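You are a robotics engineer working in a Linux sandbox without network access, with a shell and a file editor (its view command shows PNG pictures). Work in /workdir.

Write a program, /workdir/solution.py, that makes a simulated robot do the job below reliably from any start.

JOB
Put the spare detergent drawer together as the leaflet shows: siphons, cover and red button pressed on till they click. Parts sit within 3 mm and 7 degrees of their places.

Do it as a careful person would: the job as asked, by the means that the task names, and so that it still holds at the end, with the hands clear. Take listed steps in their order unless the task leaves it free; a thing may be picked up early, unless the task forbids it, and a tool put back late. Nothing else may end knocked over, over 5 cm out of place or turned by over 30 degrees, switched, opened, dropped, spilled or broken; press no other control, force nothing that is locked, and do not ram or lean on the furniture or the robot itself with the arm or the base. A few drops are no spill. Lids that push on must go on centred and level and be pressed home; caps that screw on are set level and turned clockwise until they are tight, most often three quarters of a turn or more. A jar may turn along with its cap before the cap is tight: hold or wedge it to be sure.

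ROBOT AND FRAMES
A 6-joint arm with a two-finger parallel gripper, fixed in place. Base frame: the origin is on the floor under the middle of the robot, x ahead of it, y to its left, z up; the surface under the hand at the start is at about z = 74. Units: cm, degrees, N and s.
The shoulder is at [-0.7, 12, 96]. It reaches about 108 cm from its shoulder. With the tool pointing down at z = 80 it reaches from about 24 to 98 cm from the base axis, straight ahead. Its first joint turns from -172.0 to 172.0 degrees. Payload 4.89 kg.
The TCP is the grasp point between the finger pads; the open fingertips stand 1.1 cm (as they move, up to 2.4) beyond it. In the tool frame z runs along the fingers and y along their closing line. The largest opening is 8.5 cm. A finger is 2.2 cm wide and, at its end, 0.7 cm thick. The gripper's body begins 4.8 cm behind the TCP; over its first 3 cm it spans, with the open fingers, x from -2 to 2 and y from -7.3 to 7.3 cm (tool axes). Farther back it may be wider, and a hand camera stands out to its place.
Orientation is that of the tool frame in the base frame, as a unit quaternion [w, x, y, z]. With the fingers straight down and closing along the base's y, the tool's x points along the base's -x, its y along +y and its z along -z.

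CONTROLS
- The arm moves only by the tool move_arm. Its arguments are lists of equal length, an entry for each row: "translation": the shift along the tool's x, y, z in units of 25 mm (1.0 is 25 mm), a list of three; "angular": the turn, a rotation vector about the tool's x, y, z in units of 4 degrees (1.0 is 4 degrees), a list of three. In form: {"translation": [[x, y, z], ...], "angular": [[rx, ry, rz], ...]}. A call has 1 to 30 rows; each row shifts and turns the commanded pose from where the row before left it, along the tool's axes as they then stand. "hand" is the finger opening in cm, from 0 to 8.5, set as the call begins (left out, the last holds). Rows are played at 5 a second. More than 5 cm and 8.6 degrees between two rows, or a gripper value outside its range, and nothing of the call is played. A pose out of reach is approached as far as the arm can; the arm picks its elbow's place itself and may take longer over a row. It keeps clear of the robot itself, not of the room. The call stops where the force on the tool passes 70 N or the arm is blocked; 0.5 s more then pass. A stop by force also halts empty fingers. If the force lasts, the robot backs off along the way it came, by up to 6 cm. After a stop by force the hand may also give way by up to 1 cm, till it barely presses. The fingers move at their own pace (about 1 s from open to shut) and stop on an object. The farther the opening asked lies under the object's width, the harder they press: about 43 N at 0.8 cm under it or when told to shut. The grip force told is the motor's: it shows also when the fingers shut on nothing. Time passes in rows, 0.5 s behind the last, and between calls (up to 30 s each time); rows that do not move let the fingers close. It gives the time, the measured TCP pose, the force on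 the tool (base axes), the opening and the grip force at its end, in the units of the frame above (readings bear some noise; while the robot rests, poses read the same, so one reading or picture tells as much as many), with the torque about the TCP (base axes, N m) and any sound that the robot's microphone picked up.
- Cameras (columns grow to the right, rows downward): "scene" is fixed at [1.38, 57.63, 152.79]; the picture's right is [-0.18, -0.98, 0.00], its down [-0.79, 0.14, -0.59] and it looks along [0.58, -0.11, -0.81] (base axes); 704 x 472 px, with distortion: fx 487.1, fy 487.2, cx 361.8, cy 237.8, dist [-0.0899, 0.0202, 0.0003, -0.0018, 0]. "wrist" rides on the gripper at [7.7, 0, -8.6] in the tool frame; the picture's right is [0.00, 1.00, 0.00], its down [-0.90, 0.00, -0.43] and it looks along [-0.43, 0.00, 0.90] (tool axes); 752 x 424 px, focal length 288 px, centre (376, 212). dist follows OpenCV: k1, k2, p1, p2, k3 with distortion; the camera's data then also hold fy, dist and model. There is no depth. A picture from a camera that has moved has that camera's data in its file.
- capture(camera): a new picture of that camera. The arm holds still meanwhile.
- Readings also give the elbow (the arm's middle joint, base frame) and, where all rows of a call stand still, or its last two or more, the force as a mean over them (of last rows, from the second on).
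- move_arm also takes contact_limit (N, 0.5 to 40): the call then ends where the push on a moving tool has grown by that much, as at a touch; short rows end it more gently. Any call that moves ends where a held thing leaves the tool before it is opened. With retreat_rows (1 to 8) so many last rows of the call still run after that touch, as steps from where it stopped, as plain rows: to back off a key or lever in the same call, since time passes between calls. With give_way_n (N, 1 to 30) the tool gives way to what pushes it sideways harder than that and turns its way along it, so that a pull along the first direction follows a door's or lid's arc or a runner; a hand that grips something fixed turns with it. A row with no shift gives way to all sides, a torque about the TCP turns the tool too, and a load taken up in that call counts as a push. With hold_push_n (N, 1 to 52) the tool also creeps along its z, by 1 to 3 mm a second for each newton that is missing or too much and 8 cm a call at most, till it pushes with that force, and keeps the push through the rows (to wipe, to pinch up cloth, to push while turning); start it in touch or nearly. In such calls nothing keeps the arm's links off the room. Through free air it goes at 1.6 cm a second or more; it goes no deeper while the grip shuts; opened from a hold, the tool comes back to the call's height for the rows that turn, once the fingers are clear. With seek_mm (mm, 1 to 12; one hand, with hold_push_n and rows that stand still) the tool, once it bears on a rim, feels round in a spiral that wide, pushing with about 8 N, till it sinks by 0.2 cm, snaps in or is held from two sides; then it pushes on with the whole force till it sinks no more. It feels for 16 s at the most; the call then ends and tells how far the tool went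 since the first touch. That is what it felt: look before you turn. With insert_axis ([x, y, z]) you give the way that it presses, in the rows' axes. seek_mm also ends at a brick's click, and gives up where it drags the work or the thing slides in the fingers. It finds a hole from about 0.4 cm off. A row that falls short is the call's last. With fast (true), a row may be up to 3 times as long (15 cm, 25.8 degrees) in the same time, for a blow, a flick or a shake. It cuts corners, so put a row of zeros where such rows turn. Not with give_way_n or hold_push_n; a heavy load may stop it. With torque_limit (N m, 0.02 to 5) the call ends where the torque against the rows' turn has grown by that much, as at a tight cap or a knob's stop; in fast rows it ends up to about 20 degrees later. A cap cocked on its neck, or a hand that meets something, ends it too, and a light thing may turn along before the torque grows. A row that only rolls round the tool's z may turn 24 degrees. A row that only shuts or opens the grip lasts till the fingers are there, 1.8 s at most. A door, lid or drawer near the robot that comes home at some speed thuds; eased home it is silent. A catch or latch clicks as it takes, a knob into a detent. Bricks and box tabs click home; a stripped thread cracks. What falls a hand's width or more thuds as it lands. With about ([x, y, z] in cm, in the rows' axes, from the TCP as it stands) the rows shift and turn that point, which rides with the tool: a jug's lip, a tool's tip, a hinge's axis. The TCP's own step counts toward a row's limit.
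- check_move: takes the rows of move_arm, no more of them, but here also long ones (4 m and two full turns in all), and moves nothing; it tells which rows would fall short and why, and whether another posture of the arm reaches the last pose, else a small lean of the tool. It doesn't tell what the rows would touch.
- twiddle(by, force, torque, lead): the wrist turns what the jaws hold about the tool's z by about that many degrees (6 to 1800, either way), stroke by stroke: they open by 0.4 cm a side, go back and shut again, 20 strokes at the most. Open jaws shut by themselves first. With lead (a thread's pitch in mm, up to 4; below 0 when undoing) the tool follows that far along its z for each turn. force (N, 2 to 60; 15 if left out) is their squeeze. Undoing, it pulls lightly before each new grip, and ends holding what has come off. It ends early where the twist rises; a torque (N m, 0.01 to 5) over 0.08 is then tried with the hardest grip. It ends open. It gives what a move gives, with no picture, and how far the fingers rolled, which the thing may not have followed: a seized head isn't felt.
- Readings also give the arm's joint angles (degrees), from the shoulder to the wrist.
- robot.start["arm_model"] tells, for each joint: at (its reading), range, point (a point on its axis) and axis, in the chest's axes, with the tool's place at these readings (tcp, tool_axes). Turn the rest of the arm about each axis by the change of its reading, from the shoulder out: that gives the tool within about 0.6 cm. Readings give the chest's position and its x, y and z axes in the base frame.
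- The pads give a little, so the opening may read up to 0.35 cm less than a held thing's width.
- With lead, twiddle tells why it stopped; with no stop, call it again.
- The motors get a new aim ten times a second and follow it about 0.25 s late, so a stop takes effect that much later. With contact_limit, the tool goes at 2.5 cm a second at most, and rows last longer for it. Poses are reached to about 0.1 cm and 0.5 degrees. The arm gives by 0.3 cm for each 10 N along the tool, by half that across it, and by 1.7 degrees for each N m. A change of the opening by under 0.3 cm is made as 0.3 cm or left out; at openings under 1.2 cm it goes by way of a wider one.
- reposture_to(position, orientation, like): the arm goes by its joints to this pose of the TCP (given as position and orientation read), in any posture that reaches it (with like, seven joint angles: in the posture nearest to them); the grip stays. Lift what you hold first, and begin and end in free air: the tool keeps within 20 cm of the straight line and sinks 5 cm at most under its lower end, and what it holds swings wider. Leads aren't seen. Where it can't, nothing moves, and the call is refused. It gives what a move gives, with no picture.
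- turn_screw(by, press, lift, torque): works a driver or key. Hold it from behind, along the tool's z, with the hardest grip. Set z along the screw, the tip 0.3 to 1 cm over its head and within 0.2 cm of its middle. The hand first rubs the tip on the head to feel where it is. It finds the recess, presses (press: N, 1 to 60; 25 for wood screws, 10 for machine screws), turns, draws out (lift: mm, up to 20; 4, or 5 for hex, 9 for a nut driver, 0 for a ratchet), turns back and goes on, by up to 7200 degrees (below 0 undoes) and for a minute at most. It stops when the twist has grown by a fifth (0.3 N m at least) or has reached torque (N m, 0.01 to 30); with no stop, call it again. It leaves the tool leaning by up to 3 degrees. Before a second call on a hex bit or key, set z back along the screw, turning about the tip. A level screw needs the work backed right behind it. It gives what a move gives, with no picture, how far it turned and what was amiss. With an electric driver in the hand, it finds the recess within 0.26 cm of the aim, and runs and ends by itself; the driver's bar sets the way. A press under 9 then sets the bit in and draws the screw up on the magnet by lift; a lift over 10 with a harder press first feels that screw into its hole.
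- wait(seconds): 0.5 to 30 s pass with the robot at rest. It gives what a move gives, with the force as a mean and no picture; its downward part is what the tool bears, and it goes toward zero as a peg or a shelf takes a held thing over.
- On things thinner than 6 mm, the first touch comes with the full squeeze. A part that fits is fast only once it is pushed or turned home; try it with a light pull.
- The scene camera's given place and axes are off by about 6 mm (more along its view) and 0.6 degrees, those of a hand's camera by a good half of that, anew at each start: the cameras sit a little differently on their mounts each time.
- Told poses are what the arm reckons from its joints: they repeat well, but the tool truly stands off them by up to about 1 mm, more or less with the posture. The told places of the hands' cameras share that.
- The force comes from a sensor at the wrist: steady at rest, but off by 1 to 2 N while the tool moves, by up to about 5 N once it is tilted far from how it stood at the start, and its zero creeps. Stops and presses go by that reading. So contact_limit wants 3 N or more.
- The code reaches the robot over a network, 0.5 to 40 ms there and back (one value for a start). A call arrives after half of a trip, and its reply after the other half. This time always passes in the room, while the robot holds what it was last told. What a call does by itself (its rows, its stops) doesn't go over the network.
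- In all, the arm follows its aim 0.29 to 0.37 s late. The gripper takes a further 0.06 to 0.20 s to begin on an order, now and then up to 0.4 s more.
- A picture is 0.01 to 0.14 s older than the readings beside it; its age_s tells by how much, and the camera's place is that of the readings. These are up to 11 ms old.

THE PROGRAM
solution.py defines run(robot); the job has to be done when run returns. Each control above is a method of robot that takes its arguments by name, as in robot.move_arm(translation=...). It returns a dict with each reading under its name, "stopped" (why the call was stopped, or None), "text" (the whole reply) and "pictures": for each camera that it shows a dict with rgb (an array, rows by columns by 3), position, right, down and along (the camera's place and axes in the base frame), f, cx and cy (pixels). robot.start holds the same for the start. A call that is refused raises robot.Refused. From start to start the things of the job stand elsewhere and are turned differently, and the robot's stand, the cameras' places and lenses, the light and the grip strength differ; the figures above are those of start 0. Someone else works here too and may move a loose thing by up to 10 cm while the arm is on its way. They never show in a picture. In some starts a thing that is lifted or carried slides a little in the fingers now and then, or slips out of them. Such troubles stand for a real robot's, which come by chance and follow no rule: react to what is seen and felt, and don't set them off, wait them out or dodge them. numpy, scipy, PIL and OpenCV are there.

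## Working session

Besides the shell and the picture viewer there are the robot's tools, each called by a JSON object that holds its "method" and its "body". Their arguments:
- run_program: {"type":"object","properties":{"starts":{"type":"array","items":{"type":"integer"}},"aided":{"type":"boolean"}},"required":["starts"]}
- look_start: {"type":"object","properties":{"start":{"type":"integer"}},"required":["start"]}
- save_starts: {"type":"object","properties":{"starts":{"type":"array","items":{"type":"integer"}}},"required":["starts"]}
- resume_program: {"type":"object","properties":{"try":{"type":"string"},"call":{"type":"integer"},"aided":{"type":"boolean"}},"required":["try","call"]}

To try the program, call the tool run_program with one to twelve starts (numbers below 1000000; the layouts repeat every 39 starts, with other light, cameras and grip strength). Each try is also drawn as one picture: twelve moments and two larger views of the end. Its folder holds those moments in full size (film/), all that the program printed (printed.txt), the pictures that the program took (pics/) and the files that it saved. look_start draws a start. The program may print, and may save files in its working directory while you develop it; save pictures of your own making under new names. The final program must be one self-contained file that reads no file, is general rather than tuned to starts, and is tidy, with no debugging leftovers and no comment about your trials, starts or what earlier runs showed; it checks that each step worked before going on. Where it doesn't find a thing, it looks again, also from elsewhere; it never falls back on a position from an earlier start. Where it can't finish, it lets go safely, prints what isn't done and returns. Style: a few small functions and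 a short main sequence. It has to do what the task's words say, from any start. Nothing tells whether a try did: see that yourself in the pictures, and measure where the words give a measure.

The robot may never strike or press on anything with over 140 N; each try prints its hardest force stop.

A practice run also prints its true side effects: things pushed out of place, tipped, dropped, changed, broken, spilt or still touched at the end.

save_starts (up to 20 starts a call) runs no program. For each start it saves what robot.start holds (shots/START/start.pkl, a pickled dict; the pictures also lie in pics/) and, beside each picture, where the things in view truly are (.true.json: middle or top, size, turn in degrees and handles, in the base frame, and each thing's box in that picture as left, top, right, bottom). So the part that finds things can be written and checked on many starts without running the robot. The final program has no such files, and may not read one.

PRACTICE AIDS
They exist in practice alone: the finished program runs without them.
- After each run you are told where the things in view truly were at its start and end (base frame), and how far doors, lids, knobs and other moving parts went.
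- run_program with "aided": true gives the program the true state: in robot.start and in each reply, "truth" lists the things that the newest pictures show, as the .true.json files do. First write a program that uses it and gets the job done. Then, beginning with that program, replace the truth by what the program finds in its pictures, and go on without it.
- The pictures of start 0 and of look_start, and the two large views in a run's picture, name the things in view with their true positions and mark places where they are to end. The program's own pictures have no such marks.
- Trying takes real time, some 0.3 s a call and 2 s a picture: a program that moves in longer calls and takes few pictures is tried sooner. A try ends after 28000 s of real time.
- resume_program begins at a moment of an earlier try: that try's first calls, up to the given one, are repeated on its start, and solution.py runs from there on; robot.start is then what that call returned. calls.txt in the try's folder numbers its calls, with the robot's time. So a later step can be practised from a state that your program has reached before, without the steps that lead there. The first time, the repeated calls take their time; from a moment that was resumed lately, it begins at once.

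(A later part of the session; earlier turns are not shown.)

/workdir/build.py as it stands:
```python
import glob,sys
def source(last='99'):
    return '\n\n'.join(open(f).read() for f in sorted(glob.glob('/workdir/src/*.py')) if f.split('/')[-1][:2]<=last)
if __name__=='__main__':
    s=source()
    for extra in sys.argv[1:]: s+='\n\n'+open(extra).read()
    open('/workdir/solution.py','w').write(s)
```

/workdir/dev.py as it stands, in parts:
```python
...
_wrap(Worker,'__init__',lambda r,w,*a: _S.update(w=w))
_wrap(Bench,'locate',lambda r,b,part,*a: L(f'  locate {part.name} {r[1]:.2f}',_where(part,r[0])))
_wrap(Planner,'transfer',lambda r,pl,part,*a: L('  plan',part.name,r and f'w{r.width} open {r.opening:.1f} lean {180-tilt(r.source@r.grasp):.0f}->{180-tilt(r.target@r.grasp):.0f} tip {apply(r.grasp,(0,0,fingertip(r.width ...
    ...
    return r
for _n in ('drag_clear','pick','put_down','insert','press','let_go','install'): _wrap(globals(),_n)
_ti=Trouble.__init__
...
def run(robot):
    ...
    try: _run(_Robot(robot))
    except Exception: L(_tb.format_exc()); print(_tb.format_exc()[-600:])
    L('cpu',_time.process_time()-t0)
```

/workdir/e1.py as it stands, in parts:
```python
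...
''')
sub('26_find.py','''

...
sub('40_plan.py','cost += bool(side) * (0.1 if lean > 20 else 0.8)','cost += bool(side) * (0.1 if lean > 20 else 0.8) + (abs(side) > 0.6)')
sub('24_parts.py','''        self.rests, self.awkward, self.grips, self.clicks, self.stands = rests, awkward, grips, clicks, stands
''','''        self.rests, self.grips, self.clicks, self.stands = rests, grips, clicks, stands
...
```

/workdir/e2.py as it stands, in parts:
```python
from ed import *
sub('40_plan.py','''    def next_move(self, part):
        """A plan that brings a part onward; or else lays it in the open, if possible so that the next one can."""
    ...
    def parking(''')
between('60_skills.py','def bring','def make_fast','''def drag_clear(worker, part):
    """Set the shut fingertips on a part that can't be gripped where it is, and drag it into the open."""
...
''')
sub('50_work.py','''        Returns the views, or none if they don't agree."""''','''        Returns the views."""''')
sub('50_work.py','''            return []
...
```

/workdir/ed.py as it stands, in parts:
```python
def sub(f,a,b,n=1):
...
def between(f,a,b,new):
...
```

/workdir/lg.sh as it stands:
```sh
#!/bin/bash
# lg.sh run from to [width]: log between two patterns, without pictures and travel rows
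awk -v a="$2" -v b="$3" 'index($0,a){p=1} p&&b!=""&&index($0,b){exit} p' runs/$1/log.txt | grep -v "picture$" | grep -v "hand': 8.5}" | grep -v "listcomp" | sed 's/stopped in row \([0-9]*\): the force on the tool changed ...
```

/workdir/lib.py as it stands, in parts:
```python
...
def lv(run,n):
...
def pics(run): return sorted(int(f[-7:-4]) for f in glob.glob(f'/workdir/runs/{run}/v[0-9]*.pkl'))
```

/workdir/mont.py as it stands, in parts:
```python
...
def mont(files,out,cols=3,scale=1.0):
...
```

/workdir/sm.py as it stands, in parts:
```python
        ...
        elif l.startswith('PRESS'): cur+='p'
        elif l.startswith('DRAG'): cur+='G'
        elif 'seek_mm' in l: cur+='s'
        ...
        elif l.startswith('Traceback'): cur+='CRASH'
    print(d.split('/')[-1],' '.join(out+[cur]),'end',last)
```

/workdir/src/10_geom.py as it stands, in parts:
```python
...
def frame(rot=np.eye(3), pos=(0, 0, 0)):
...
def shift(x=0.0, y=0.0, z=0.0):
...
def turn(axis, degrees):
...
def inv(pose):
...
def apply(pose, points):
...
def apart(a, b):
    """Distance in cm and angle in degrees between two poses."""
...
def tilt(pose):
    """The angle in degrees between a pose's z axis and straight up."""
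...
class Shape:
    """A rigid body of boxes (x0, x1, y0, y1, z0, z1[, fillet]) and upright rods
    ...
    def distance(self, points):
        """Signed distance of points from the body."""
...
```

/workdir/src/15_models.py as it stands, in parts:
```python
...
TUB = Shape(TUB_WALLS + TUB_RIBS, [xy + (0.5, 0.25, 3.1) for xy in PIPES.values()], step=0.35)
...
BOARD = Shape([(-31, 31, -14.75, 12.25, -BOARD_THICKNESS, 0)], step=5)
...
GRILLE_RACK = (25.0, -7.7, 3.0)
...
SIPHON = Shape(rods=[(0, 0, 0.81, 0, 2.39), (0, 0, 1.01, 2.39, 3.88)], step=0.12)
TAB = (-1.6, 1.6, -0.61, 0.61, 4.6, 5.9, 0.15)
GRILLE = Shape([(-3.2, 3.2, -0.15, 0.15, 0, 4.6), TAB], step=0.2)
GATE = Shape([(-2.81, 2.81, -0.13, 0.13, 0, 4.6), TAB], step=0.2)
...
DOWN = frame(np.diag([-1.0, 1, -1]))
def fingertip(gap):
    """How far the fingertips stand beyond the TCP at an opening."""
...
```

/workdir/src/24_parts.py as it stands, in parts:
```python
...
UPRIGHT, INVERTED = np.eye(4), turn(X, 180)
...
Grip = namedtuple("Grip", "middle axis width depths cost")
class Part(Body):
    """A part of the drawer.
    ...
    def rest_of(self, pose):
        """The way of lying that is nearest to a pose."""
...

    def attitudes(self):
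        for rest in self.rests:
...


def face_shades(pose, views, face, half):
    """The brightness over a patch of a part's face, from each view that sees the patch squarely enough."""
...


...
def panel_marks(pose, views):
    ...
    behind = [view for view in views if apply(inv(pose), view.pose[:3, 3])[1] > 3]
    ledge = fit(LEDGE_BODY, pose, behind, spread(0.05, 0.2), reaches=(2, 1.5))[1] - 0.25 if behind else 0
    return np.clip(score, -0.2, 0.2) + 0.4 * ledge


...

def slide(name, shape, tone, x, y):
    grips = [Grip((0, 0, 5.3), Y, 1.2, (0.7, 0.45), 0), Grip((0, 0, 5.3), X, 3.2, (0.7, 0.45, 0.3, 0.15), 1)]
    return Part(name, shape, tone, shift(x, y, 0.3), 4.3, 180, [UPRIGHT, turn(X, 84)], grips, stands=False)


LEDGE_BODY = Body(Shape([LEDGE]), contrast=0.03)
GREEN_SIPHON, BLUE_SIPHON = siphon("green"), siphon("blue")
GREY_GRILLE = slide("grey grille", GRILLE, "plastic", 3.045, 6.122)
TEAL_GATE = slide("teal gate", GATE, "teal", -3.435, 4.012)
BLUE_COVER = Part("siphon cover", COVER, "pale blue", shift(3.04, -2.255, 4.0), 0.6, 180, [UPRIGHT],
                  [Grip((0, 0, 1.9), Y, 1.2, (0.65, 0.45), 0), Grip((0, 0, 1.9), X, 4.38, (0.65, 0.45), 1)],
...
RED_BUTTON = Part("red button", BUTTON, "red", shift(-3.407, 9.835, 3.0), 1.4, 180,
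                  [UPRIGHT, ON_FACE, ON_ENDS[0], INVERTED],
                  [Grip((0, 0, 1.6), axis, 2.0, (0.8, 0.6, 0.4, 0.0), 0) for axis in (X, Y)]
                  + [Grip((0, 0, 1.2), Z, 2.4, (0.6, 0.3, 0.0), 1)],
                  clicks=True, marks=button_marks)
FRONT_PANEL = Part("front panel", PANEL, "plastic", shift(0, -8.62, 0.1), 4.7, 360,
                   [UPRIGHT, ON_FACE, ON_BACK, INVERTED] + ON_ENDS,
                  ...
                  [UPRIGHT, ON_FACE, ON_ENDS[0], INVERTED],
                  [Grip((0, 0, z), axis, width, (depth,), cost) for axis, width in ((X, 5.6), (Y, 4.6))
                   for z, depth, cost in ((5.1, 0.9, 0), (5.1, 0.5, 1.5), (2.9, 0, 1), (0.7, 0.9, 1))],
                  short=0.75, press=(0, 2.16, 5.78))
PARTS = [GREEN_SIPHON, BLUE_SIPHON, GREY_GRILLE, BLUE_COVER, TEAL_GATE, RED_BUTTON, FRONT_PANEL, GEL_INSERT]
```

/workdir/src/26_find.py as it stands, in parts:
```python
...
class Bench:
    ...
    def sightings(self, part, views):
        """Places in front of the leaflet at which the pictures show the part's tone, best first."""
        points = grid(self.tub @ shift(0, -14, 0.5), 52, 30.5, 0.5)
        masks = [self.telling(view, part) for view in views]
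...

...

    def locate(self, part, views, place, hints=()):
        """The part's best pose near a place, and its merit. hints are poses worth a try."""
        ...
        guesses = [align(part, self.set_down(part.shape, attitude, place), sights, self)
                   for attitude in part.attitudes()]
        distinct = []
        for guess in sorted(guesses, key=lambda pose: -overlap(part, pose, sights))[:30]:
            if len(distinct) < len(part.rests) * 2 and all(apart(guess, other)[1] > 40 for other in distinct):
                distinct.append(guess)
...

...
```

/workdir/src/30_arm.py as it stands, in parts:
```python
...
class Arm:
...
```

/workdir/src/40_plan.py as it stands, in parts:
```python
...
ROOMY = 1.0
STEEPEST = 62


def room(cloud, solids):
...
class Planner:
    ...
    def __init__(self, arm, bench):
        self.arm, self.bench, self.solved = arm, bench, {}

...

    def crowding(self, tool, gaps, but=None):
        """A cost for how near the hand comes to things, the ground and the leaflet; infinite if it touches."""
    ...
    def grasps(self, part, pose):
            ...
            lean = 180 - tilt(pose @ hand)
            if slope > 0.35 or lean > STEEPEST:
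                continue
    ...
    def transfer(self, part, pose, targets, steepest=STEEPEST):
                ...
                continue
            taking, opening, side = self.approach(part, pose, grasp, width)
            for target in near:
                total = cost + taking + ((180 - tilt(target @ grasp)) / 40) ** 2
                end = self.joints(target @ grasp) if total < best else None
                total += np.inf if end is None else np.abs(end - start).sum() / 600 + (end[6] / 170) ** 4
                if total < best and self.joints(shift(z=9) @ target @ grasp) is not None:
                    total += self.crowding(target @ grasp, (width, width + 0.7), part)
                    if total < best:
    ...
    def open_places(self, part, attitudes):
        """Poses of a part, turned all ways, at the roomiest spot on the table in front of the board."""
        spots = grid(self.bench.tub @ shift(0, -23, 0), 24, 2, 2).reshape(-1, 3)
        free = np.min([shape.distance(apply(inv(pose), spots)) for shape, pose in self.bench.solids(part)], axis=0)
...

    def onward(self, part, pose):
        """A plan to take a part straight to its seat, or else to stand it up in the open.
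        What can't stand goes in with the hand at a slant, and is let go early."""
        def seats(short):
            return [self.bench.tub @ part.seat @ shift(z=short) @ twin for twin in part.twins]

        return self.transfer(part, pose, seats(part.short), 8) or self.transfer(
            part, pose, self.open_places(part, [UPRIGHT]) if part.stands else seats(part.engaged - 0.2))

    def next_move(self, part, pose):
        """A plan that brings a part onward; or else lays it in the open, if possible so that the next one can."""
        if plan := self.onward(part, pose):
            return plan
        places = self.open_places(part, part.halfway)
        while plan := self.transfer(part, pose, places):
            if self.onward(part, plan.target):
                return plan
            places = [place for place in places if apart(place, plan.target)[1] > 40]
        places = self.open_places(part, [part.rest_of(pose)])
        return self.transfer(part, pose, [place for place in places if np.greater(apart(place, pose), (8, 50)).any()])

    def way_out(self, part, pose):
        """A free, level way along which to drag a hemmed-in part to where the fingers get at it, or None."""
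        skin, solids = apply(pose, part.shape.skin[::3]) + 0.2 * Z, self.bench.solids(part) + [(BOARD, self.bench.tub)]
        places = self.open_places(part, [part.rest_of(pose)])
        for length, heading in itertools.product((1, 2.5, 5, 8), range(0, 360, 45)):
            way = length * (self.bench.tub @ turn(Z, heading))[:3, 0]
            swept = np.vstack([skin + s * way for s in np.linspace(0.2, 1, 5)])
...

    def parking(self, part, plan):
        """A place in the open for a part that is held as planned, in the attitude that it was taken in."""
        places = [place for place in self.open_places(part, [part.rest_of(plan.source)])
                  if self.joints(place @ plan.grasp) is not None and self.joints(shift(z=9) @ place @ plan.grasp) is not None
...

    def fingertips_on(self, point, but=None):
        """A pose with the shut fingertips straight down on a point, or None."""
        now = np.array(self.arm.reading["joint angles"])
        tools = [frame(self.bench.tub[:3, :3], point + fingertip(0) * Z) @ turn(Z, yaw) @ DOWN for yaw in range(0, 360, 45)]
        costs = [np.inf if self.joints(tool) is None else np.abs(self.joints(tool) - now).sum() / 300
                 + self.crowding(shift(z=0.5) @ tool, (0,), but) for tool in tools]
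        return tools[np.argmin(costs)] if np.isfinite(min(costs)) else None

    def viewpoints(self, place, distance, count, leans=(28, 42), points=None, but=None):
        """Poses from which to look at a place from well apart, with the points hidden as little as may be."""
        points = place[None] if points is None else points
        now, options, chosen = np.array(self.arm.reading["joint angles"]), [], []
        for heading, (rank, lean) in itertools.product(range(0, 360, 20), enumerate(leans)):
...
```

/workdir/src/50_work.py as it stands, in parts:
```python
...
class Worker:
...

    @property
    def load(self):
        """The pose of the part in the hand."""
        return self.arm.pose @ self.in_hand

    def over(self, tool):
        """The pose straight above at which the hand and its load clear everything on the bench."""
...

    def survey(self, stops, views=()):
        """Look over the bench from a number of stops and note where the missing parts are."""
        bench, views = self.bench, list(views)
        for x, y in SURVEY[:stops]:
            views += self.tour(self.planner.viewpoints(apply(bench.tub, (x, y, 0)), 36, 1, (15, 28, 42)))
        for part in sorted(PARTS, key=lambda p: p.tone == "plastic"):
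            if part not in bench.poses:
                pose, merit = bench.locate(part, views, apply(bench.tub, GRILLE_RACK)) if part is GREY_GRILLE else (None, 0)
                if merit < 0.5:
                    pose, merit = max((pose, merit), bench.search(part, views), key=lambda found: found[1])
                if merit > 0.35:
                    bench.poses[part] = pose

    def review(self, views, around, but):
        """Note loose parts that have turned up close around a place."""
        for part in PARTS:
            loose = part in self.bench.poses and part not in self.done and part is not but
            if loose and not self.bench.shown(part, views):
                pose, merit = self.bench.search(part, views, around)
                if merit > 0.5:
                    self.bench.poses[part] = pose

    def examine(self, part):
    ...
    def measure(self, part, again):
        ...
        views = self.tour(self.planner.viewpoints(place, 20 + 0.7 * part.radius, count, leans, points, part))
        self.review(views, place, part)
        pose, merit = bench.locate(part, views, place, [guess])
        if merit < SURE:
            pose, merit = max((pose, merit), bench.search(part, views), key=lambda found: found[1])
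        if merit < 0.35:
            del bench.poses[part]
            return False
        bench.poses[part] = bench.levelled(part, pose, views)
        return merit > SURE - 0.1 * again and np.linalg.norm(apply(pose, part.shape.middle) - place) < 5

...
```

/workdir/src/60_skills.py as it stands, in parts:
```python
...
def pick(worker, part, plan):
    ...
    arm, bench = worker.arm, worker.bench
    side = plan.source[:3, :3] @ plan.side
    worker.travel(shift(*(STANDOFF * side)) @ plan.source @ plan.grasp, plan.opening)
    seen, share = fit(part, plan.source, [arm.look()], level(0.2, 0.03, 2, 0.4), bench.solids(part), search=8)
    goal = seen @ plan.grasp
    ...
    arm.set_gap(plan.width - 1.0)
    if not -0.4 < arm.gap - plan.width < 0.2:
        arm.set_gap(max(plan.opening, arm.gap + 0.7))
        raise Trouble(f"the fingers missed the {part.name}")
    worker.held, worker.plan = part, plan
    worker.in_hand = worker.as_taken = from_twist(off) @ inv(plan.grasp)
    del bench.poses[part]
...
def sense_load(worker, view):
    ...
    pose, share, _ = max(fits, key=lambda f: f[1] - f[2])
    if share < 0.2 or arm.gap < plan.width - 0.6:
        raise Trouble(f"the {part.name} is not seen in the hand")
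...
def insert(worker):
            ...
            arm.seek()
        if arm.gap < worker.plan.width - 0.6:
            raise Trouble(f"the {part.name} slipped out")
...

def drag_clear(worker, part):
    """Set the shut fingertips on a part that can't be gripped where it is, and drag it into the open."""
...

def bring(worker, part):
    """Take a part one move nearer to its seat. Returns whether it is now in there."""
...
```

```bash
cd /workdir; cat > e3.py <<'E'
from ed import *
# reach
sub('40_plan.py','''                if total < best and self.joints(shift(z=9) @ target @ grasp) is not None:
''','''                if total < best and self.joints(self.raised(target @ grasp, apply(target, part.shape.corners))) is not None:
''')
sub('40_plan.py','''    def crowding(''','''    def raised(self, tool, points):
        """A pose of the tool lifted until points that ride with it clear everything on the bench."""
        return shift(z=max(0, self.bench.safe_height - points[:, 2].min())) @ tool

    def crowding(''')
between('40_plan.py','    def fingertips_on','    def viewpoints','''    def fingertips_on(self, point, but=None):
        """A pose with the shut fingertips on a point, straight down unless that is out of reach; or None."""
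        now, best, chosen = np.array(self.arm.reading["joint angles"]), np.inf, None
        for lean, yaw in itertools.product((0, 6, 12, 20), range(0, 360, 45)):
            tool = (frame(self.bench.tub[:3, :3], point) @ turn(Z, yaw) @ DOWN @ turn(X, lean)
                    @ shift(0, -0.5 * bool(lean), -fingertip(0)))
            if lean < best and self.joints(tool) is not None and self.joints(self.raised(tool, point[None])) is not None:
                cost = lean + np.abs(self.joints(tool) - now).sum() / 300 + self.crowding(shift(z=0.5) @ tool, (0,), but)
                best, chosen = min((best, chosen), (cost, tool), key=lambda option: option[0])
        return chosen

''')
between('40_plan.py','    def onward','    def way_out','''    def onward(self, part, pose):
        """A plan to take a part straight to its seat, or else to stand it up in the open. Failing that it goes
        in with the hand at a slant; what can't stand may need a steep one, and is then let go early."""
        def seats(short):
            return [self.bench.tub @ part.seat @ shift(z=short) @ twin for twin in part.twins]

        if plan := self.transfer(part, pose, seats(part.short), 8):
            return plan
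        if not part.stands:
            return self.transfer(part, pose, seats(part.engaged - 0.2))
        stood_up = tilt(pose) < 10 and apply(inv(self.bench.tub), pose[:3, 3])[1] < OPEN_ROW + 3
        return (self.transfer(part, pose, [] if stood_up else self.open_places(part, [UPRIGHT]))
                or self.transfer(part, pose, seats(part.short), 25))

    def next_move(self, part, pose):
        """A plan that brings a part onward; or else lays it in the open, if possible so that the next one can."""
        if plan := self.onward(part, pose):
            return plan
        places = self.open_places(part, part.halfway)
        while plan := self.transfer(part, pose, places):
            if self.onward(part, plan.target):
                return plan
            places = [place for place in places if apart(place, plan.target)[1] > 40]
        places = self.open_places(part, [pose])
        return self.transfer(part, pose, [place for place in places if np.greater(apart(place, pose), (8, 50)).any()])

''')
sub('40_plan.py','shift(0, -23, 0), 24, 2, 2)','shift(y=OPEN_ROW), 24, 2, 2)')
sub('40_plan.py','STEEPEST = 62\n','STEEPEST = 62\nOPEN_ROW = -23\n')
sub('40_plan.py','self.open_places(part, [part.rest_of(plan.source)])','self.open_places(part, [plan.source])')
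sub('40_plan.py','if slope > 0.35 or','if slope > 0.7 or')
# failed grasps are shunned
sub('40_plan.py','self.arm, self.bench, self.solved = arm, bench, {}','self.arm, self.bench, self.solved, self.failed = arm, bench, {}, []')
sub('40_plan.py','''            taking, opening, side = self.approach(part, pose, grasp, width)
''','''            taking, opening, side = self.approach(part, pose, grasp, width)
            taking += 2.5 * sum(np.less(apart(pose @ grasp, tool), (1.5, 20)).all() for tool in self.failed)
''')
sub('60_skills.py','''    side = plan.source[:3, :3] @ plan.side
    worker.travel''','''    side = plan.source[:3, :3] @ plan.side
    worker.planner.failed.append(plan.source @ plan.grasp)
    worker.travel''')
sub('60_skills.py','''    worker.held, worker.plan = part, plan
''','''    worker.planner.failed.clear()
    worker.held, worker.plan = part, plan
''')
# thin grips
sub('50_work.py','''    def over(self''','''    @property
    def gripping(self):
        """Whether the fingers stand at the width of what they are to hold."""
        return max(self.plan.width - 0.45, 0.35 * self.plan.width) < self.arm.gap < self.plan.width + 0.25

    def over(self''')
sub('60_skills.py','''    if not -0.4 < arm.gap - plan.width < 0.2:
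''','''    worker.plan = plan
    if not worker.gripping:
''')
sub('60_skills.py','''    worker.held, worker.plan = part, plan
    worker.in_hand = worker.as_taken = ''','''    worker.held = part
    worker.in_hand = worker.as_taken = ''')
sub('60_skills.py','share < 0.2 or arm.gap < plan.width - 0.6','share < 0.2 or not worker.gripping')
sub('60_skills.py','arm.gap < worker.plan.width - 0.6','not worker.gripping',0)
between('24_parts.py','def slide(','LEDGE_BODY','''def slide(name, shape, tone, x, y):
    (_, half), (_, thin), _ = shape.boxes[0]
    grips = [Grip((0, 0, 5.3), Y, 1.2, (0.7, 0.45), 0), Grip((0, 0, 5.3), X, 3.2, (0.7, 0.45, 0.3, 0.15), 1)]
    grips += [Grip((0, 0, z), X, 2 * half, (0.6, 0.35, 0.15), 3) for z in (3.9, 2.3, 0.7)]
    grips += [Grip((side, 0, top / 2), Z, top, (0.6, 0.35, 0.15), 3) for side, top in ((0, 5.9), (-2.8, 4.6), (2.8, 4.6))]
    grips += [Grip((side * (half - 0.6), 0, z), Y, 2 * thin, (0.7, 0.4), 3) for side in (-1, 1) for z in (3.6, 0.6)]
    return Part(name, shape, tone, shift(x, y, 0.3), 4.3, 180, [UPRIGHT, turn(X, 84)], grips, stands=False)


''')
# attitudes
between('24_parts.py','    def attitudes','def face_shades','''    def attitudes(self, anyhow):
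        """The ways the part may lie on level ground, or else anyhow."""
        askew = [turn(X, lean) @ twin for lean in range(20, 180, 28)
                 for twin in [turn(Z, roll) for roll in range(0, self.period, 30)]]
        for rest in askew if anyhow else self.rests:
            for yaw in np.arange(0, self.period if abs(rest[2, 2]) > 0.99 else 360, 24 if anyhow else 15):
                yield turn(Z, yaw) @ rest


''')
sub('24_parts.py','''[turn(X, lean) @ twin for lean in range(20, 180, 28)
                 for twin in [turn(Z, roll) for roll in range(0, self.period, 30)]]''','[turn(X, lean) @ turn(Z, roll) for lean in range(20, 180, 28) for roll in range(0, self.period, 30)]')
sub('26_find.py','def locate(self, part, views, place, hints=()):','def locate(self, part, views, place, hints=(), anyhow=False):')
sub('26_find.py','part.attitudes()]','part.attitudes(anyhow)]')
sub('26_find.py','''            if len(distinct) < len(part.rests) * 2 and all(apart(guess, other)[1] > 40 for other in distinct):''','''            fresh = all(apart(guess @ twin, other)[1] > 40 for other in distinct for twin in part.twins)
            if fresh and len(distinct) < (8 if anyhow else 2 * len(part.rests)):''')
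sub('26_find.py','points = grid(self.tub @ shift(0, -14, 0.5), 52, 30.5, 0.5)','points = grid(self.tub @ shift(0, -10, 0.5), 52, 26.5, 0.5)')
sub('50_work.py','''        if merit < SURE:
            pose, merit = max((pose, merit), bench.search(part, views), key=lambda found: found[1])
''','''        if merit < SURE:
            pose, merit = max((pose, merit), bench.search(part, views), key=lambda found: found[1])
        if merit < SURE + 0.1 and again:
            near = place if pose is None else apply(pose, part.shape.middle)
            askew, its_merit = bench.locate(part, views, near, anyhow=True)
            pose, merit = max((pose, merit), (askew, its_merit - 0.06), key=lambda found: found[1])
''')
sub('50_work.py','''        self.review(views, place, part)
''','''        if not views:
            raise Trouble(f"the camera can't get to the {part.name}")
        self.review(views, place, part)
''')
sub('50_work.py','''                if merit > 0.5:
                    self.bench.poses[part] = pose
''','''                if merit > 0.5 and apart(pose, self.bench.poses[part])[0] < 11 + 2 * part.radius:
                    self.bench.poses[part] = pose
''')
between('50_work.py','    def survey','    def review','''    def survey(self, stops, views=()):
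        """Look over the bench from a number of stops and note where the missing parts are."""
        bench, views = self.bench, list(views)
        for x, y in SURVEY[:stops]:
            views += self.tour(self.planner.viewpoints(apply(bench.tub, (x, y, 0)), 36, 1, (15, 28, 42)))
        for part in sorted(PARTS, key=lambda p: p.tone == "plastic"):
            if part not in bench.poses and views:
                pose, merit = self.look_at_rack(views) if part is GREY_GRILLE else (None, 0)
                if merit < 0.5:
                    pose, merit = max((pose, merit), bench.search(part, views), key=lambda found: found[1])
                if merit > 0.35:
                    bench.poses[part] = pose

    def look_at_rack(self, views):
        """Look for the grille, which shows little colour, at its rack; from close by if the views don't do."""
        rack = apply(self.bench.tub, GRILLE_RACK)
        pose, merit = self.bench.locate(GREY_GRILLE, views, rack)
        if merit > 0.5:
            return pose, merit
        return self.bench.locate(GREY_GRILLE, self.tour(self.planner.viewpoints(rack, 24, 3, (42, 28))), rack)

''')
E
python e3.py; cat > t25.py <<'E'
from t22 import *
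import time
for run,n in (('015_start6',110),('015_start10',112)):
    w=state(run,n); t=time.time(); print(run,show(w,w.planner.next_move(TEAL_GATE,w.bench.poses[TEAL_GATE])),time.time()-t)
w=state('016_start13',275); print(show(w,w.planner.next_move(RED_BUTTON,w.bench.poses[RED_BUTTON])))
w.bench.tub=shift(1.5,1.5)@w.bench.tub; w.bench.poses={p:shift(1.5,1.5)@x for p,x in w.bench.poses.items()}; print(show(w,w.planner.next_move(RED_BUTTON,w.bench.poses[RED_BUTTON])), 180-tilt(w.planner.fingertips_on(apply(w.bench.tub@RED_BUTTON.seat,RED_BUTTON.press),RED_BUTTON)))
run='015_start12'; w=state(run,128); ns=[k for k in pics(run) if k>=126][:3]; print(ns); V=[lv(run,k) for k in ns]
t=time.time(); p,m=w.bench.locate(TEAL_GATE,V,apply(w.bench.poses[TEAL_GATE],GATE.middle),anyhow=True); print(m,tilt(p),apply(p,GATE.middle)-V[0].d['truth']['teal liquid gate']['centre'],time.time()-t)
w.bench.poses[TEAL_GATE]=p; print(show(w,w.planner.next_move(TEAL_GATE,p)))
E
python t25.py
```

```text
015_start6 None 8.831008672714233
015_start10 w5.62 lean 10->9 tip [ 0.  -0.   1.7] to [-26.1 -22.9  -1. ] 9.417875051498413
w2.0 lean 0->0 tip [0.  0.  0.8] to [-3.4  9.8  3.1]
w2.0 lean 15->15 tip [ 0.  -0.7  1. ] to [-3.4  9.8  3.1] 6.013012731182471
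[126, 128, 130]
0.7532189986099143 133.04961608396798 [-0.017  0.001  0.046] 1.1820127964019775
w0.26 lean 2->2 tip [1.7 0.  1.1] to [ 17.  -26.9   4.1]
```

```bash
cd /workdir; cat > t26.py <<'E'
from t22 import *
import time
rng=np.random.default_rng(int(sys.argv[1])); res={}
runs=['016_start3','016_start6','016_start12','016_start19','016_start23','013_start5','013_start16','013_start18']
t0=time.time()
while time.time()-t0<480:
    run=runs[rng.integers(len(runs))]; w=state(run,30); b=w.bench
    part=[GREEN_SIPHON,GREY_GRILLE,TEAL_GATE,RED_BUTTON,GEL_INSERT,FRONT_PANEL][rng.choice(6,p=[.25,.25,.25,.13,.06,.06])]
    if part not in b.poses: continue
    for p in PARTS[:PARTS.index(part)]: b.poses[p]=b.tub@p.seat
    src=apply(b.poses[part],part.shape.middle)
    for _ in range(50):
        rest=part.rests[1] if part.shape in (SIPHON,GRILLE,GATE) else part.rests[rng.integers(len(part.rests))]
        pose=b.set_down(part.shape,turn(Z,rng.uniform(0,360))@rest,src+np.r_[rng.normal(0,5,2),0])
        pts=apply(pose,part.shape.skin)+0.05*Z
        if room(np.c_[pts,np.zeros(len(pts))],b.solids(part)+[(BOARD,b.tub)])>0.0 and apply(inv(b.tub),pose[:3,3])[1]<13: break
    else: continue
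    b.poses[part]=pose; places=w.planner.open_places(part,[pose])[::2]
    r='ok'
    if not w.planner.transfer(part,pose,places):
        keep=dict(b.poses); b.poses={p:x for p,x in keep.items() if p is part or p in PARTS[:PARTS.index(part)]}
        r='neighbour' if w.planner.transfer(part,pose,places) else 'fixed'
        print(part.name,r,apply(inv(b.tub)@pose,part.shape.middle).round(1),round(np.degrees(np.arctan2(*(inv(b.tub)@pose)[1::-1,2]))),flush=True)
    res.setdefault(part.name,[]).append(r)
print({k:(len(v),v.count('neighbour'),v.count('fixed')) for k,v in res.items()})
E
(OMP_NUM_THREADS=1 python t26.py 1 > tmp/s1.txt &  OMP_NUM_THREADS=1 python t26.py 2 > tmp/s2.txt; wait); grep -h fixed tmp/s?.txt | head -30; tail -qn1 tmp/s?.txt
```

```text
yellow insert fixed [-19.8  -4.    2.8] 101
yellow insert fixed [-15.3  15.4   1.7] 85
yellow insert fixed [-10.8  -1.3   2.8] 93
teal gate fixed [-8.9 12.   0.4] 46
teal gate fixed [-34.6   2.9  -0.7] -67
yellow insert fixed [-16.    5.    2.8] 144
{'front panel': (17, 0, 0), 'green siphon': (108, 1, 0), 'grey grille': (67, 0, 0), 'red button': (38, 0, 0), 'teal gate': (77, 3, 0), 'yellow insert': (16, 0, 1)}
{'grey grille': (80, 0, 0), 'green siphon': (104, 2, 0), 'yellow insert': (26, 0, 3), 'teal gate': (86, 1, 2), 'front panel': (19, 0, 0), 'red button': (30, 0, 0)}
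```

```bash
cd /workdir; cat > e4.py <<'E'
from ed import *
between('40_plan.py','    def way_out','    def parking','')
between('60_skills.py','def drag_clear','def bring','''def make_room(worker, part):
    """Move the loose part that is nearest to a hemmed-in one into the open."""
    bench, planner = worker.bench, worker.planner
    skin = apply(bench.poses[part], part.shape.skin)
    gaps = {other: other.shape.distance(apply(inv(pose), skin)).min()
            for other, pose in bench.poses.items() if other is not part and other not in worker.done}
    for other in sorted((other for other in gaps if gaps[other] < 8), key=gaps.get):
        worker.examine(other)
        if plan := planner.transfer(other, bench.poses[other], planner.open_places(other, [bench.poses[other]])):
            pick(worker, other, plan)
            return put_down(worker, plan.target)
    raise Trouble(f"the fingers can't get at the {part.name}")


''')
sub('60_skills.py','drag_clear(worker, part)','make_room(worker, part)')
sub('24_parts.py','''(2.9, 0, 1), (0.7, 0.9, 1))],''','''(2.9, 0, 1), (0.7, 0.9, 1))]
                  + [Grip((0, 0, 2.89), Z, 5.78, (0.0, -0.6), 3)],''')
E
python e4.py; sed -i "s/'drag_clear'/'make_room'/" dev.py; sed -i "s/startswith('DRAG')/startswith('MAKE_ROOM')/" sm.py
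python - <<'E'
s=open('/workdir/sm.py').read()
s=s.replace("re.sub(r'stopped in row \\d+: |the |;.*','',l[8:])[:28]","re.sub(r'stopped in row \\d+: |the |;.*','',l[8:]).replace('INJECTED: held thing left tool','INJ').replace('held thing left tool','DROP')[:28]")
s=s.replace("print(d.split('/')[-1],' '.join(out+[cur]),'end',last)","""t=' '.join(out+[cur]); t=re.sub(r'(([A-Za-z]*)\\[\\d+ ([^\\]]*)\\])(\\2\\[\\d+ \\3\\]){2,}',r'\\1...',t); print(d.split('/')[-1],t,'end',last)""")
open('/workdir/sm.py','w').write(s)
E
cat > x3.py <<'E'
def DROP(part,count,rng): return int(rng.integers(5,20)) if count==(2 if part.shape is SIPHON else 1) else None
import builtins as _b
def print(*a,**k):
    if k.get('file'): _b.print(*a,**k)
def _run(robot):
    worker=set_up(Arm(robot))
    _b.print('failed:',[part.name for part in PARTS if not install(worker,part)])
    recover(worker); check(worker); withdraw(worker)
E
sed -i 's/print(_tb.format_exc()\[-600:\])/__import__("builtins").print("CRASH")/' dev.py
python build.py dev.py inject.py x3.py
```

```text
(no output)
```

{"method": "run_program", "body": {"starts": [10,13,17,20,22,24,26,33], "aided": true}}

```text
start 10: the program ran to its end; ended at 2373 s after 1186 calls; force stops 0; side effects: none; picture: runs/017_start10/film.png
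truly, at the start (base frame, cm): teal liquid gate middle [42.5, 71.5, 78.0], turned -45.0 degrees; grey powder grille middle [67.9, 27.0, 78.0], turned -45.0 degrees; yellow gel insert middle [48.8, 65.8, 78.0], turned -45.0 degrees; drawer front panel middle [51.3, 35.4, 78.4], turned 141.0 degrees; blue siphon middle [36.9, 61.5, 76.0], turned -42.0 degrees; green siphon middle [63.2, 26.2, 76.0], turned 164.0 degrees; pale blue siphon cover middle [71.3, 39.9, 76.3], turned 128.0 degrees; red release button middle [79.7, 38.8, 76.3], turned -31.0 degrees; detergent drawer tub middle [56.5, 50.9, 77.4], turned -45.0 degrees; drawer work board middle [54.8, 49.2, 75.1], turned -45.0 degrees
truly, at the end (base frame, cm): teal liquid gate middle [42.5, 71.5, 78.0], turned -45.0 degrees; grey powder grille middle [62.1, 52.2, 78.4], turned -45.0 degrees; yellow gel insert middle [48.8, 65.8, 78.0], turned -45.0 degrees; drawer front panel middle [58.7, 19.7, 75.2], turned 141.0 degrees; blue siphon middle [54.0, 44.1, 77.5], turned 15.0 degrees; green siphon middle [58.3, 48.4, 77.5], turned -102.0 degrees; pale blue siphon cover middle [61.6, 43.8, 78.3], turned 134.0 degrees; red release button middle [79.7, 38.8, 76.3], turned -31.0 degrees; detergent drawer tub middle [56.5, 50.9, 77.4], turned -45.0 degrees; drawer work board middle [54.8, 49.2, 75.1], turned -45.0 degrees; drawer leaflet middle [77.4, 65.8, 87.3], turned -45.0 degrees
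CRASH

start 13: the program ran to its end; ended at 2805 s after 1441 calls; force stops 0; side effects: none; picture: runs/017_start13/film.png
truly, at the start (base frame, cm): teal liquid gate middle [56.6, 71.5, 78.0], turned -45.0 degrees; grey powder grille middle [82.1, 27.0, 78.0], turned -45.0 degrees; yellow gel insert middle [67.1, 63.7, 78.0], turned -152.0 degrees; drawer front panel middle [49.1, 57.6, 78.4], turned -45.0 degrees; blue siphon middle [57.7, 62.7, 76.0], turned -64.0 degrees; green siphon middle [61.8, 40.1, 76.0], turned -160.0 degrees; pale blue siphon cover middle [87.6, 41.5, 76.3], turned -45.0 degrees; red release button middle [92.7, 29.8, 76.3], turned -32.0 degrees
truly, at the end (base frame, cm): teal liquid gate middle [70.2, 55.3, 78.4], turned 135.0 degrees; grey powder grille middle [76.2, 52.2, 78.4], turned -45.0 degrees; yellow gel insert middle [63.2, 48.3, 78.4], turned -45.0 degrees; drawer front panel middle [63.5, 43.7, 78.5], turned -45.0 degrees; blue siphon middle [68.2, 44.2, 77.5], turned 50.0 degrees; green siphon middle [72.5, 48.5, 77.5], turned 179.0 degrees; pale blue siphon cover middle [70.4, 46.3, 80.4], turned -45.0 degrees; red release button middle [74.3, 59.4, 79.3], turned -45.0 degrees; detergent drawer tub middle [70.7, 50.9, 77.4], turned -45.0 degrees; drawer work board middle [68.9, 49.2, 75.1], turned -45.0 degrees; drawer leaflet middle [80.8, 74.5, 87.3], turned -44.0 degrees
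failed: ['grey grille']

start 17: the program ran to its end; ended at 287 s after 137 calls; force stops 0; side effects: none; picture: runs/017_start17/film.png
truly, at the start (base frame, cm): teal liquid gate middle [56.6, 64.4, 78.0], turned -45.0 degrees; grey powder grille middle [82.1, 19.9, 78.0], turned -45.0 degrees; yellow gel insert middle [64.5, 55.6, 78.0], turned -72.0 degrees; drawer front panel middle [42.8, 43.3, 77.3], turned 154.0 degrees; blue siphon middle [62.7, 63.9, 76.0], turned 155.0 degrees; green siphon middle [76.7, 23.6, 76.0], turned 67.0 degrees; pale blue siphon cover middle [85.3, 29.0, 76.3], turned -131.0 degrees; red release button middle [97.6, 27.6, 76.3], turned 168.0 degrees; drawer work board middle [68.9, 42.1, 75.1], turned -45.0 degrees; detergent drawer tub middle [70.7, 43.8, 77.4], turned -45.0 degrees
truly, at the end (base frame, cm): teal liquid gate middle [56.6, 64.4, 78.0], turned -45.0 degrees; grey powder grille middle [82.1, 19.9, 78.0], turned -45.0 degrees; yellow gel insert middle [64.5, 55.6, 78.0], turned -72.0 degrees; drawer front panel middle [42.8, 43.3, 77.3], turned 154.0 degrees; blue siphon middle [64.2, 2.6, 74.9], turned -97.0 degrees; green siphon middle [72.4, 41.4, 77.5], turned 121.0 degrees; pale blue siphon cover middle [85.3, 29.0, 76.3], turned -131.0 degrees; red release button middle [97.6, 27.6, 76.3], turned 168.0 degrees; drawer work board middle [68.9, 42.1, 75.1], turned -45.0 degrees; detergent drawer tub middle [70.6, 43.8, 77.4], turned -45.0 degrees
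CRASH

start 20: the program ran to its end; ended at 729 s after 228 calls; force stops 0; side effects: none; picture: runs/017_start20/film.png
truly, at the start (base frame, cm): teal liquid gate middle [46.0, 68.0, 78.0], turned -45.0 degrees; grey powder grille middle [71.5, 23.4, 78.0], turned -45.0 degrees; yellow gel insert middle [42.1, 59.9, 78.0], turned 43.0 degrees; drawer front panel middle [32.0, 46.3, 77.3], turned -71.0 degrees; blue siphon middle [48.3, 58.6, 76.0], turned -2.0 degrees; green siphon middle [57.3, 19.8, 74.9], turned -76.0 degrees; pale blue siphon cover middle [75.5, 34.1, 76.3], turned 35.0 degrees; red release button middle [87.5, 34.4, 76.3], turned 95.0 degrees
truly, at the end (base frame, cm): teal liquid gate middle [46.0, 68.0, 78.0], turned -45.0 degrees; grey powder grille middle [65.3, 38.0, 78.8], turned -45.0 degrees; yellow gel insert middle [42.1, 59.9, 78.0], turned 43.0 degrees; drawer front panel middle [31.9, 46.5, 77.3], turned -71.0 degrees; blue siphon middle [57.5, 40.6, 77.5], turned -167.0 degrees; green siphon middle [63.7, 43.8, 76.4], turned -45.0 degrees; pale blue siphon cover middle [60.9, 23.4, 75.8], turned 35.0 degrees; red release button middle [87.5, 34.4, 76.3], turned 95.0 degrees; detergent drawer tub middle [60.1, 47.3, 77.4], turned -45.0 degrees; drawer work board middle [58.3, 45.6, 75.1], turned -45.0 degrees; drawer leaflet middle [79.6, 61.9, 87.3], turned -45.0 degrees
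CRASH

start 22: the program ran to its end; ended at 394 s after 187 calls; force stops 0; side effects: none; picture: runs/017_start22/film.png
truly, at the start (base frame, cm): teal liquid gate middle [60.2, 60.9, 78.0], turned -45.0 degrees; grey powder grille middle [85.6, 16.3, 78.0], turned -45.0 degrees; yellow gel insert middle [66.5, 55.2, 78.0], turned -45.0 degrees; drawer front panel middle [40.4, 43.4, 75.8], turned -77.0 degrees; blue siphon middle [89.4, 36.4, 76.0], turned 142.0 degrees; green siphon middle [67.2, 19.3, 74.9], turned -35.0 degrees; pale blue siphon cover middle [84.6, 27.3, 76.3], turned -138.0 degrees; red release button middle [99.8, 24.5, 76.3], turned 132.0 degrees; drawer work board middle [72.5, 38.5, 75.1], turned -45.0 degrees; detergent drawer tub middle [74.2, 40.3, 77.4], turned -45.0 degrees
truly, at the end (base frame, cm): teal liquid gate middle [60.2, 60.9, 78.0], turned -45.0 degrees; grey powder grille middle [85.6, 16.3, 78.0], turned -45.0 degrees; yellow gel insert middle [66.5, 55.2, 78.0], turned -45.0 degrees; drawer front panel middle [40.4, 43.4, 75.8], turned -77.0 degrees; blue siphon middle [61.3, 16.1, 75.9], turned -135.0 degrees; green siphon middle [76.0, 37.8, 77.5], turned -149.0 degrees; pale blue siphon cover middle [84.6, 27.3, 76.3], turned -137.0 degrees; red release button middle [99.8, 24.5, 76.3], turned 132.0 degrees; drawer work board middle [72.5, 38.5, 75.1], turned -45.0 degrees; detergent drawer tub middle [74.2, 40.2, 77.4], turned -45.0 degrees
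CRASH

start 24: the program ran to its end; ended at 168 s after 73 calls; force stops 0; side effects: none; picture: runs/017_start24/film.png
truly, at the start (base frame, cm): teal liquid gate middle [56.6, 64.4, 78.0], turned -45.0 degrees; grey powder grille middle [82.1, 19.9, 78.0], turned -45.0 degrees; yellow gel insert middle [61.9, 54.5, 78.0], turned 21.0 degrees; drawer front panel middle [44.4, 42.9, 78.0], turned -79.0 degrees; blue siphon middle [67.6, 61.1, 76.0], turned -116.0 degrees; green siphon middle [72.2, 13.9, 74.9], turned 177.0 degrees; pale blue siphon cover middle [80.7, 31.7, 76.3], turned -41.0 degrees; red release button middle [94.6, 32.3, 76.3], turned 78.0 degrees; drawer work board middle [68.9, 42.1, 75.1], turned -45.0 degrees; detergent drawer tub middle [70.7, 43.8, 77.4], turned -45.0 degrees
truly, at the end (base frame, cm): teal liquid gate middle [56.6, 64.4, 78.0], turned -45.0 degrees; grey powder grille middle [82.1, 19.9, 78.0], turned -45.0 degrees; yellow gel insert middle [61.9, 54.5, 78.0], turned 21.0 degrees; drawer front panel middle [44.4, 42.9, 78.0], turned -79.0 degrees; blue siphon middle [67.6, 61.1, 76.0], turned -116.0 degrees; green siphon middle [63.3, 25.6, 75.9], turned -151.0 degrees; pale blue siphon cover middle [80.7, 31.7, 76.3], turned -41.0 degrees; red release button middle [94.6, 32.3, 76.3], turned 78.0 degrees; drawer work board middle [68.9, 42.1, 75.1], turned -45.0 degrees; detergent drawer tub middle [70.7, 43.8, 77.4], turned -45.0 degrees; drawer leaflet middle [85.7, 65.8, 87.3], turned -45.0 degrees
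CRASH

start 26: the program ran to its end; ended at 2184 s after 1146 calls; force stops 0; side effects: none; picture: runs/017_start26/film.png
truly, at the start (base frame, cm): teal liquid gate middle [53.0, 74.9, 78.0], turned -45.0 degrees; grey powder grille middle [78.6, 30.5, 78.0], turned -45.0 degrees; yellow gel insert middle [54.4, 61.0, 78.0], turned -18.0 degrees; drawer front panel middle [39.2, 52.8, 78.0], turned 51.0 degrees; blue siphon middle [67.6, 68.6, 76.0], turned -159.0 degrees; green siphon middle [56.8, 45.6, 76.0], turned 137.0 degrees; pale blue siphon cover middle [78.1, 43.1, 76.3], turned 145.0 degrees; red release button middle [86.4, 40.3, 76.3], turned -90.0 degrees
truly, at the end (base frame, cm): teal liquid gate middle [62.3, 65.0, 78.0], turned 137.0 degrees; grey powder grille middle [72.7, 55.8, 78.4], turned -45.0 degrees; yellow gel insert middle [54.4, 61.0, 78.0], turned -18.0 degrees; drawer front panel middle [39.2, 52.8, 78.0], turned 51.0 degrees; green siphon middle [68.9, 52.0, 77.5], turned -84.0 degrees; pale blue siphon cover middle [66.8, 49.8, 80.4], turned 135.0 degrees; red release button middle [86.4, 40.3, 76.3], turned -89.0 degrees; detergent drawer tub middle [67.1, 54.4, 77.4], turned -45.0 degrees; drawer work board middle [65.4, 52.7, 75.1], turned -45.0 degrees; drawer leaflet middle [85.7, 70.9, 87.3], turned -46.0 degrees
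CRASH

start 33: the program ran to its end; ended at 469 s after 227 calls; force stops 0; side effects: none; picture: runs/017_start33/film.png
truly, at the start (base frame, cm): teal liquid gate middle [63.7, 64.4, 78.0], turned -45.0 degrees; grey powder grille middle [89.2, 19.9, 78.0], turned -45.0 degrees; yellow gel insert middle [70.7, 55.9, 78.0], turned 145.0 degrees; drawer front panel middle [57.8, 42.8, 78.4], turned 24.0 degrees; blue siphon middle [65.7, 50.6, 76.0], turned -85.0 degrees; green siphon middle [79.9, 19.8, 76.0], turned -118.0 degrees; pale blue siphon cover middle [90.8, 33.6, 76.3], turned -45.0 degrees; red release button middle [93.8, 27.2, 76.3], turned -116.0 degrees; drawer work board middle [76.0, 42.1, 75.1], turned -45.0 degrees; detergent drawer tub middle [77.7, 43.8, 77.4], turned -45.0 degrees
truly, at the end (base frame, cm): teal liquid gate middle [63.7, 64.4, 78.0], turned -45.0 degrees; grey powder grille middle [100.4, 11.1, 77.2], turned 46.0 degrees; yellow gel insert middle [70.7, 55.9, 78.0], turned 145.0 degrees; drawer front panel middle [57.8, 42.8, 78.4], turned 24.0 degrees; blue siphon middle [75.2, 37.1, 77.5], turned -43.0 degrees; green siphon middle [79.5, 41.4, 77.5], turned 0.0 degrees; pale blue siphon cover middle [90.9, 33.6, 76.3], turned -45.0 degrees; red release button middle [93.8, 27.2, 76.3], turned -116.0 degrees; detergent drawer tub middle [77.7, 43.8, 77.4], turned -45.0 degrees; drawer work board middle [76.0, 42.1, 75.1], turned -45.0 degrees
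CRASH
```

```bash
cd /workdir; python sm.py 017
```

```text
017_start10 setup: green@34:KdKd[66 INJ]KdKIp* blue@115:KdKI[153 INJ]GKd[174 INJ]Kd[188 DROP]KdKIp* grey@246:KI[259 INJ][332 grey grille is not to be see]... cover@1134:KI[1147 INJ]CRASH end 1176
017_start13 setup: green@28:KdK[58 INJ]KdKdKIp* blue@134:KdK[165 INJ]KIp* grey@195:KI[209 INJ][282 grey grille is not to be see]... cover@1083:Kd[1096 INJ]KIp* teal@1125:K[1135 INJ]KdKIs(1186 ['teal gate'])p(1199 ['teal gate'])KI red@1227:Kd[1242 INJ]KdKIp* front@1304:KI[1319 INJ]KI yello@1351:KI[1363 INJ]KdKI end 1425
017_start17 setup: green@28:KdK[59 INJ]KIp* blue@90:KdK[121 INJ]CRASH end 133
017_start20 setup: green@28:KdKI[59 INJ]GKd[76 INJ]G[81 fingers can't get at green s]... blue@113:KdKd[145 INJ]KdKIp* grey@197:KI[209 INJ]CRASH end 220
017_start22 setup: green@28:KdKI[59 DROP]KdKIp* blue@114:KdKd[146 INJ]KdCRASH end 183
017_start24 setup: green@28:KdKI[60 INJ]CRASH end 71
017_start26 setup: green@28:KdK[58 INJ]KdKdKIp* blue@134:KdKI[173 INJ]p* grey@184:KI[197 INJ][270 grey grille is not to be see]... cover@1070:KI[1082 INJ]KIp* teal@1113:KI[1125 INJ]CRASH end 1136
017_start33 setup: green@28:KdKI[60 INJ]KdKIp* blue@110:KdKd[142 INJ]KdKIp* grey@198:KI[210 INJ]CRASH end 221
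```

```bash
cd /workdir; for r in runs/017*; do echo $r $(grep -B4 -m1 "^[A-Za-z]*Error" $r/log.txt | grep -v "~~\|\^\^" | tr '\n' ' ' | cut -c1-260); done; for s in 10 13 26; do ./lg.sh 017_start$s "PICK grey" "" 130 | grep -A9 -m1 "^TROUBLE" | grep "locate\|3r"; python - <<E
import pickle,glob
f=[x for x in sorted(glob.glob('/workdir/runs/017_start$s/v*.pkl'),key=lambda x:int(x.split('/v')[-1][:-4])) if int(x.split('/v')[-1][:-4])>280][0]
print(pickle.load(open(f,'rb'))['truth']['grey powder grille'])
E
done
```

```text
runs/017_start10 File "solution.py", line 1676, in g if after: after(r,*a,**k) TypeError: <lambda>() got an unexpected keyword argument 'anyhow'
runs/017_start13
runs/017_start17 File "solution.py", line 1676, in g if after: after(r,*a,**k) TypeError: <lambda>() got an unexpected keyword argument 'anyhow'
runs/017_start20 File "solution.py", line 1676, in g if after: after(r,*a,**k) TypeError: <lambda>() got an unexpected keyword argument 'anyhow'
runs/017_start22 File "solution.py", line 1676, in g if after: after(r,*a,**k) TypeError: <lambda>() got an unexpected keyword argument 'anyhow'
runs/017_start24 File "solution.py", line 1676, in g if after: after(r,*a,**k) TypeError: <lambda>() got an unexpected keyword argument 'anyhow'
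runs/017_start26 File "solution.py", line 1676, in g if after: after(r,*a,**k) TypeError: <lambda>() got an unexpected keyword argument 'anyhow'
runs/017_start33 File "solution.py", line 1676, in g if after: after(r,*a,**k) TypeError: <lambda>() got an unexpected keyword argument 'anyhow'
   #260 t601 3r {} -> [ 3.09  6.15 14.  ] tilt 0.1 F[0. 0. 0.] gap 0.15/0  
  locate grey grille 0.00 None
  locate grey grille 0.00 None
  locate grey grille 0.00 None
  locate grey grille 0.00 None
  locate grey grille 0.00 None
  locate grey grille 0.00 None
  locate grey grille 0.00 None
{'name': 'grey powder grille', 'centre': [62.1, 52.2, 78.4], 'size': [6.4, 1.2, 5.9], 'yaw': -45.0, 'tilt': 0, 'foot_top_z': [75.5, 81.4]}
   #210 t468 3r {} -> [ 3.03  6.14 14.05] tilt 0.0 F[-0.  0.  0.] gap 0.16/0  
  locate grey grille 0.00 None
  locate grey grille 0.00 None
  locate grey grille 0.00 None
  locate grey grille 0.00 None
  locate grey grille 0.00 None
  locate grey grille 0.00 None
  locate grey grille 0.00 None
{'name': 'grey powder grille', 'centre': [76.2, 52.2, 78.5], 'size': [6.4, 1.2, 5.9], 'yaw': -45.0, 'tilt': 0, 'foot_top_z': [75.5, 81.4]}
   #198 t422 3r {} -> [ 3.07  6.06 14.24] tilt 0.2 F[ 0. -0. -0.] gap 0.20/0  
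  locate grey grille 0.00 None
  locate grey grille 0.00 None
  locate grey grille 0.00 None
  locate grey grille 0.00 None
  locate grey grille 0.00 None
  locate grey grille 0.00 None
  locate grey grille 0.00 None
{'name': 'grey powder grille', 'centre': [72.7, 55.8, 78.4], 'size': [6.4, 1.2, 5.9], 'yaw': -45.0, 'tilt': 0, 'foot_top_z': [75.5, 81.4]}
```

```bash
cd /workdir; sed -i 's/lambda r,b,part,\*a: L/lambda r,b,part,*a,**k: L/' dev.py; cat > t27.py <<'E'
from lib import *
ims=[]
for run,n in (('017_start10',261),('017_start13',211),('017_start26',199),('016_start3',176),('016_start19',180),('016_start23',176)):
    k=[k for k in pics(run) if k>=n][0]; v=lv(run,k); tub=v.d['tub']; seat=tub@GREY_GRILLE.seat
    hsv=cv2.cvtColor(cv2.GaussianBlur(v.rgb,(0,0),1.5),cv2.COLOR_RGB2HSV)
    tab=cv2.erode(v.silhouette(Shape([TAB],step=5),seat),np.ones((5,5),np.uint8))>0
    t=(cv2.erode(v.silhouette(TUB,tub),np.ones((5,5),np.uint8))>0)&(v.silhouette(GRILLE,seat)==0)&(hsv[...,1]<0.3)&(v.clear>0)
    print(run,'tab S',np.percentile(hsv[tab][:,1],[10,50,90]),'H',np.median(hsv[tab][:,0]).round(),'V',np.median(hsv[tab][:,2]).round(2),'| tub S',np.percentile(hsv[t][:,1],[50,90,97]),'H',np.median(hsv[t][:,0]).round())
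    c=v.project(apply(seat,GRILLE.middle)); a=cv2.getRectSubPix(np.clip(v.rgb[...,::-1]*300,0,255).astype(np.uint8),(240,240),tuple(map(float,c)))
    sm=cv2.GaussianBlur(v.rgb,(0,0),1.5); bl=(sm[...,2]-sm[...,0])/sm[...,2]
    b=cv2.getRectSubPix(np.clip(bl*1200,0,255).astype(np.uint8),(240,240),tuple(map(float,c))); ims.append(np.vstack([a,np.dstack([b]*3)]))
mont(ims,'tmp/a.png',6,1)
E
python t27.py
```

```text
017_start10 tab S [0.119 0.135 0.141] H 223.0 V 0.52 | tub S [0.065 0.083 0.109] H 223.0
017_start13 tab S [0.113 0.142 0.147] H 223.0 V 0.52 | tub S [0.067 0.085 0.116] H 224.0
017_start26 tab S [0.115 0.134 0.139] H 223.0 V 0.48 | tub S [0.067 0.087 0.108] H 224.0
016_start3 tab S [0.124 0.142 0.146] H 223.0 V 0.55 | tub S [0.071 0.095 0.116] H 223.0
016_start19 tab S [0.112 0.142 0.151] H 222.0 V 0.54 | tub S [0.071 0.096 0.118] H 221.0
016_start23 tab S [0.11  0.138 0.145] H 222.0 V 0.46 | tub S [0.068 0.089 0.109] H 224.0
```

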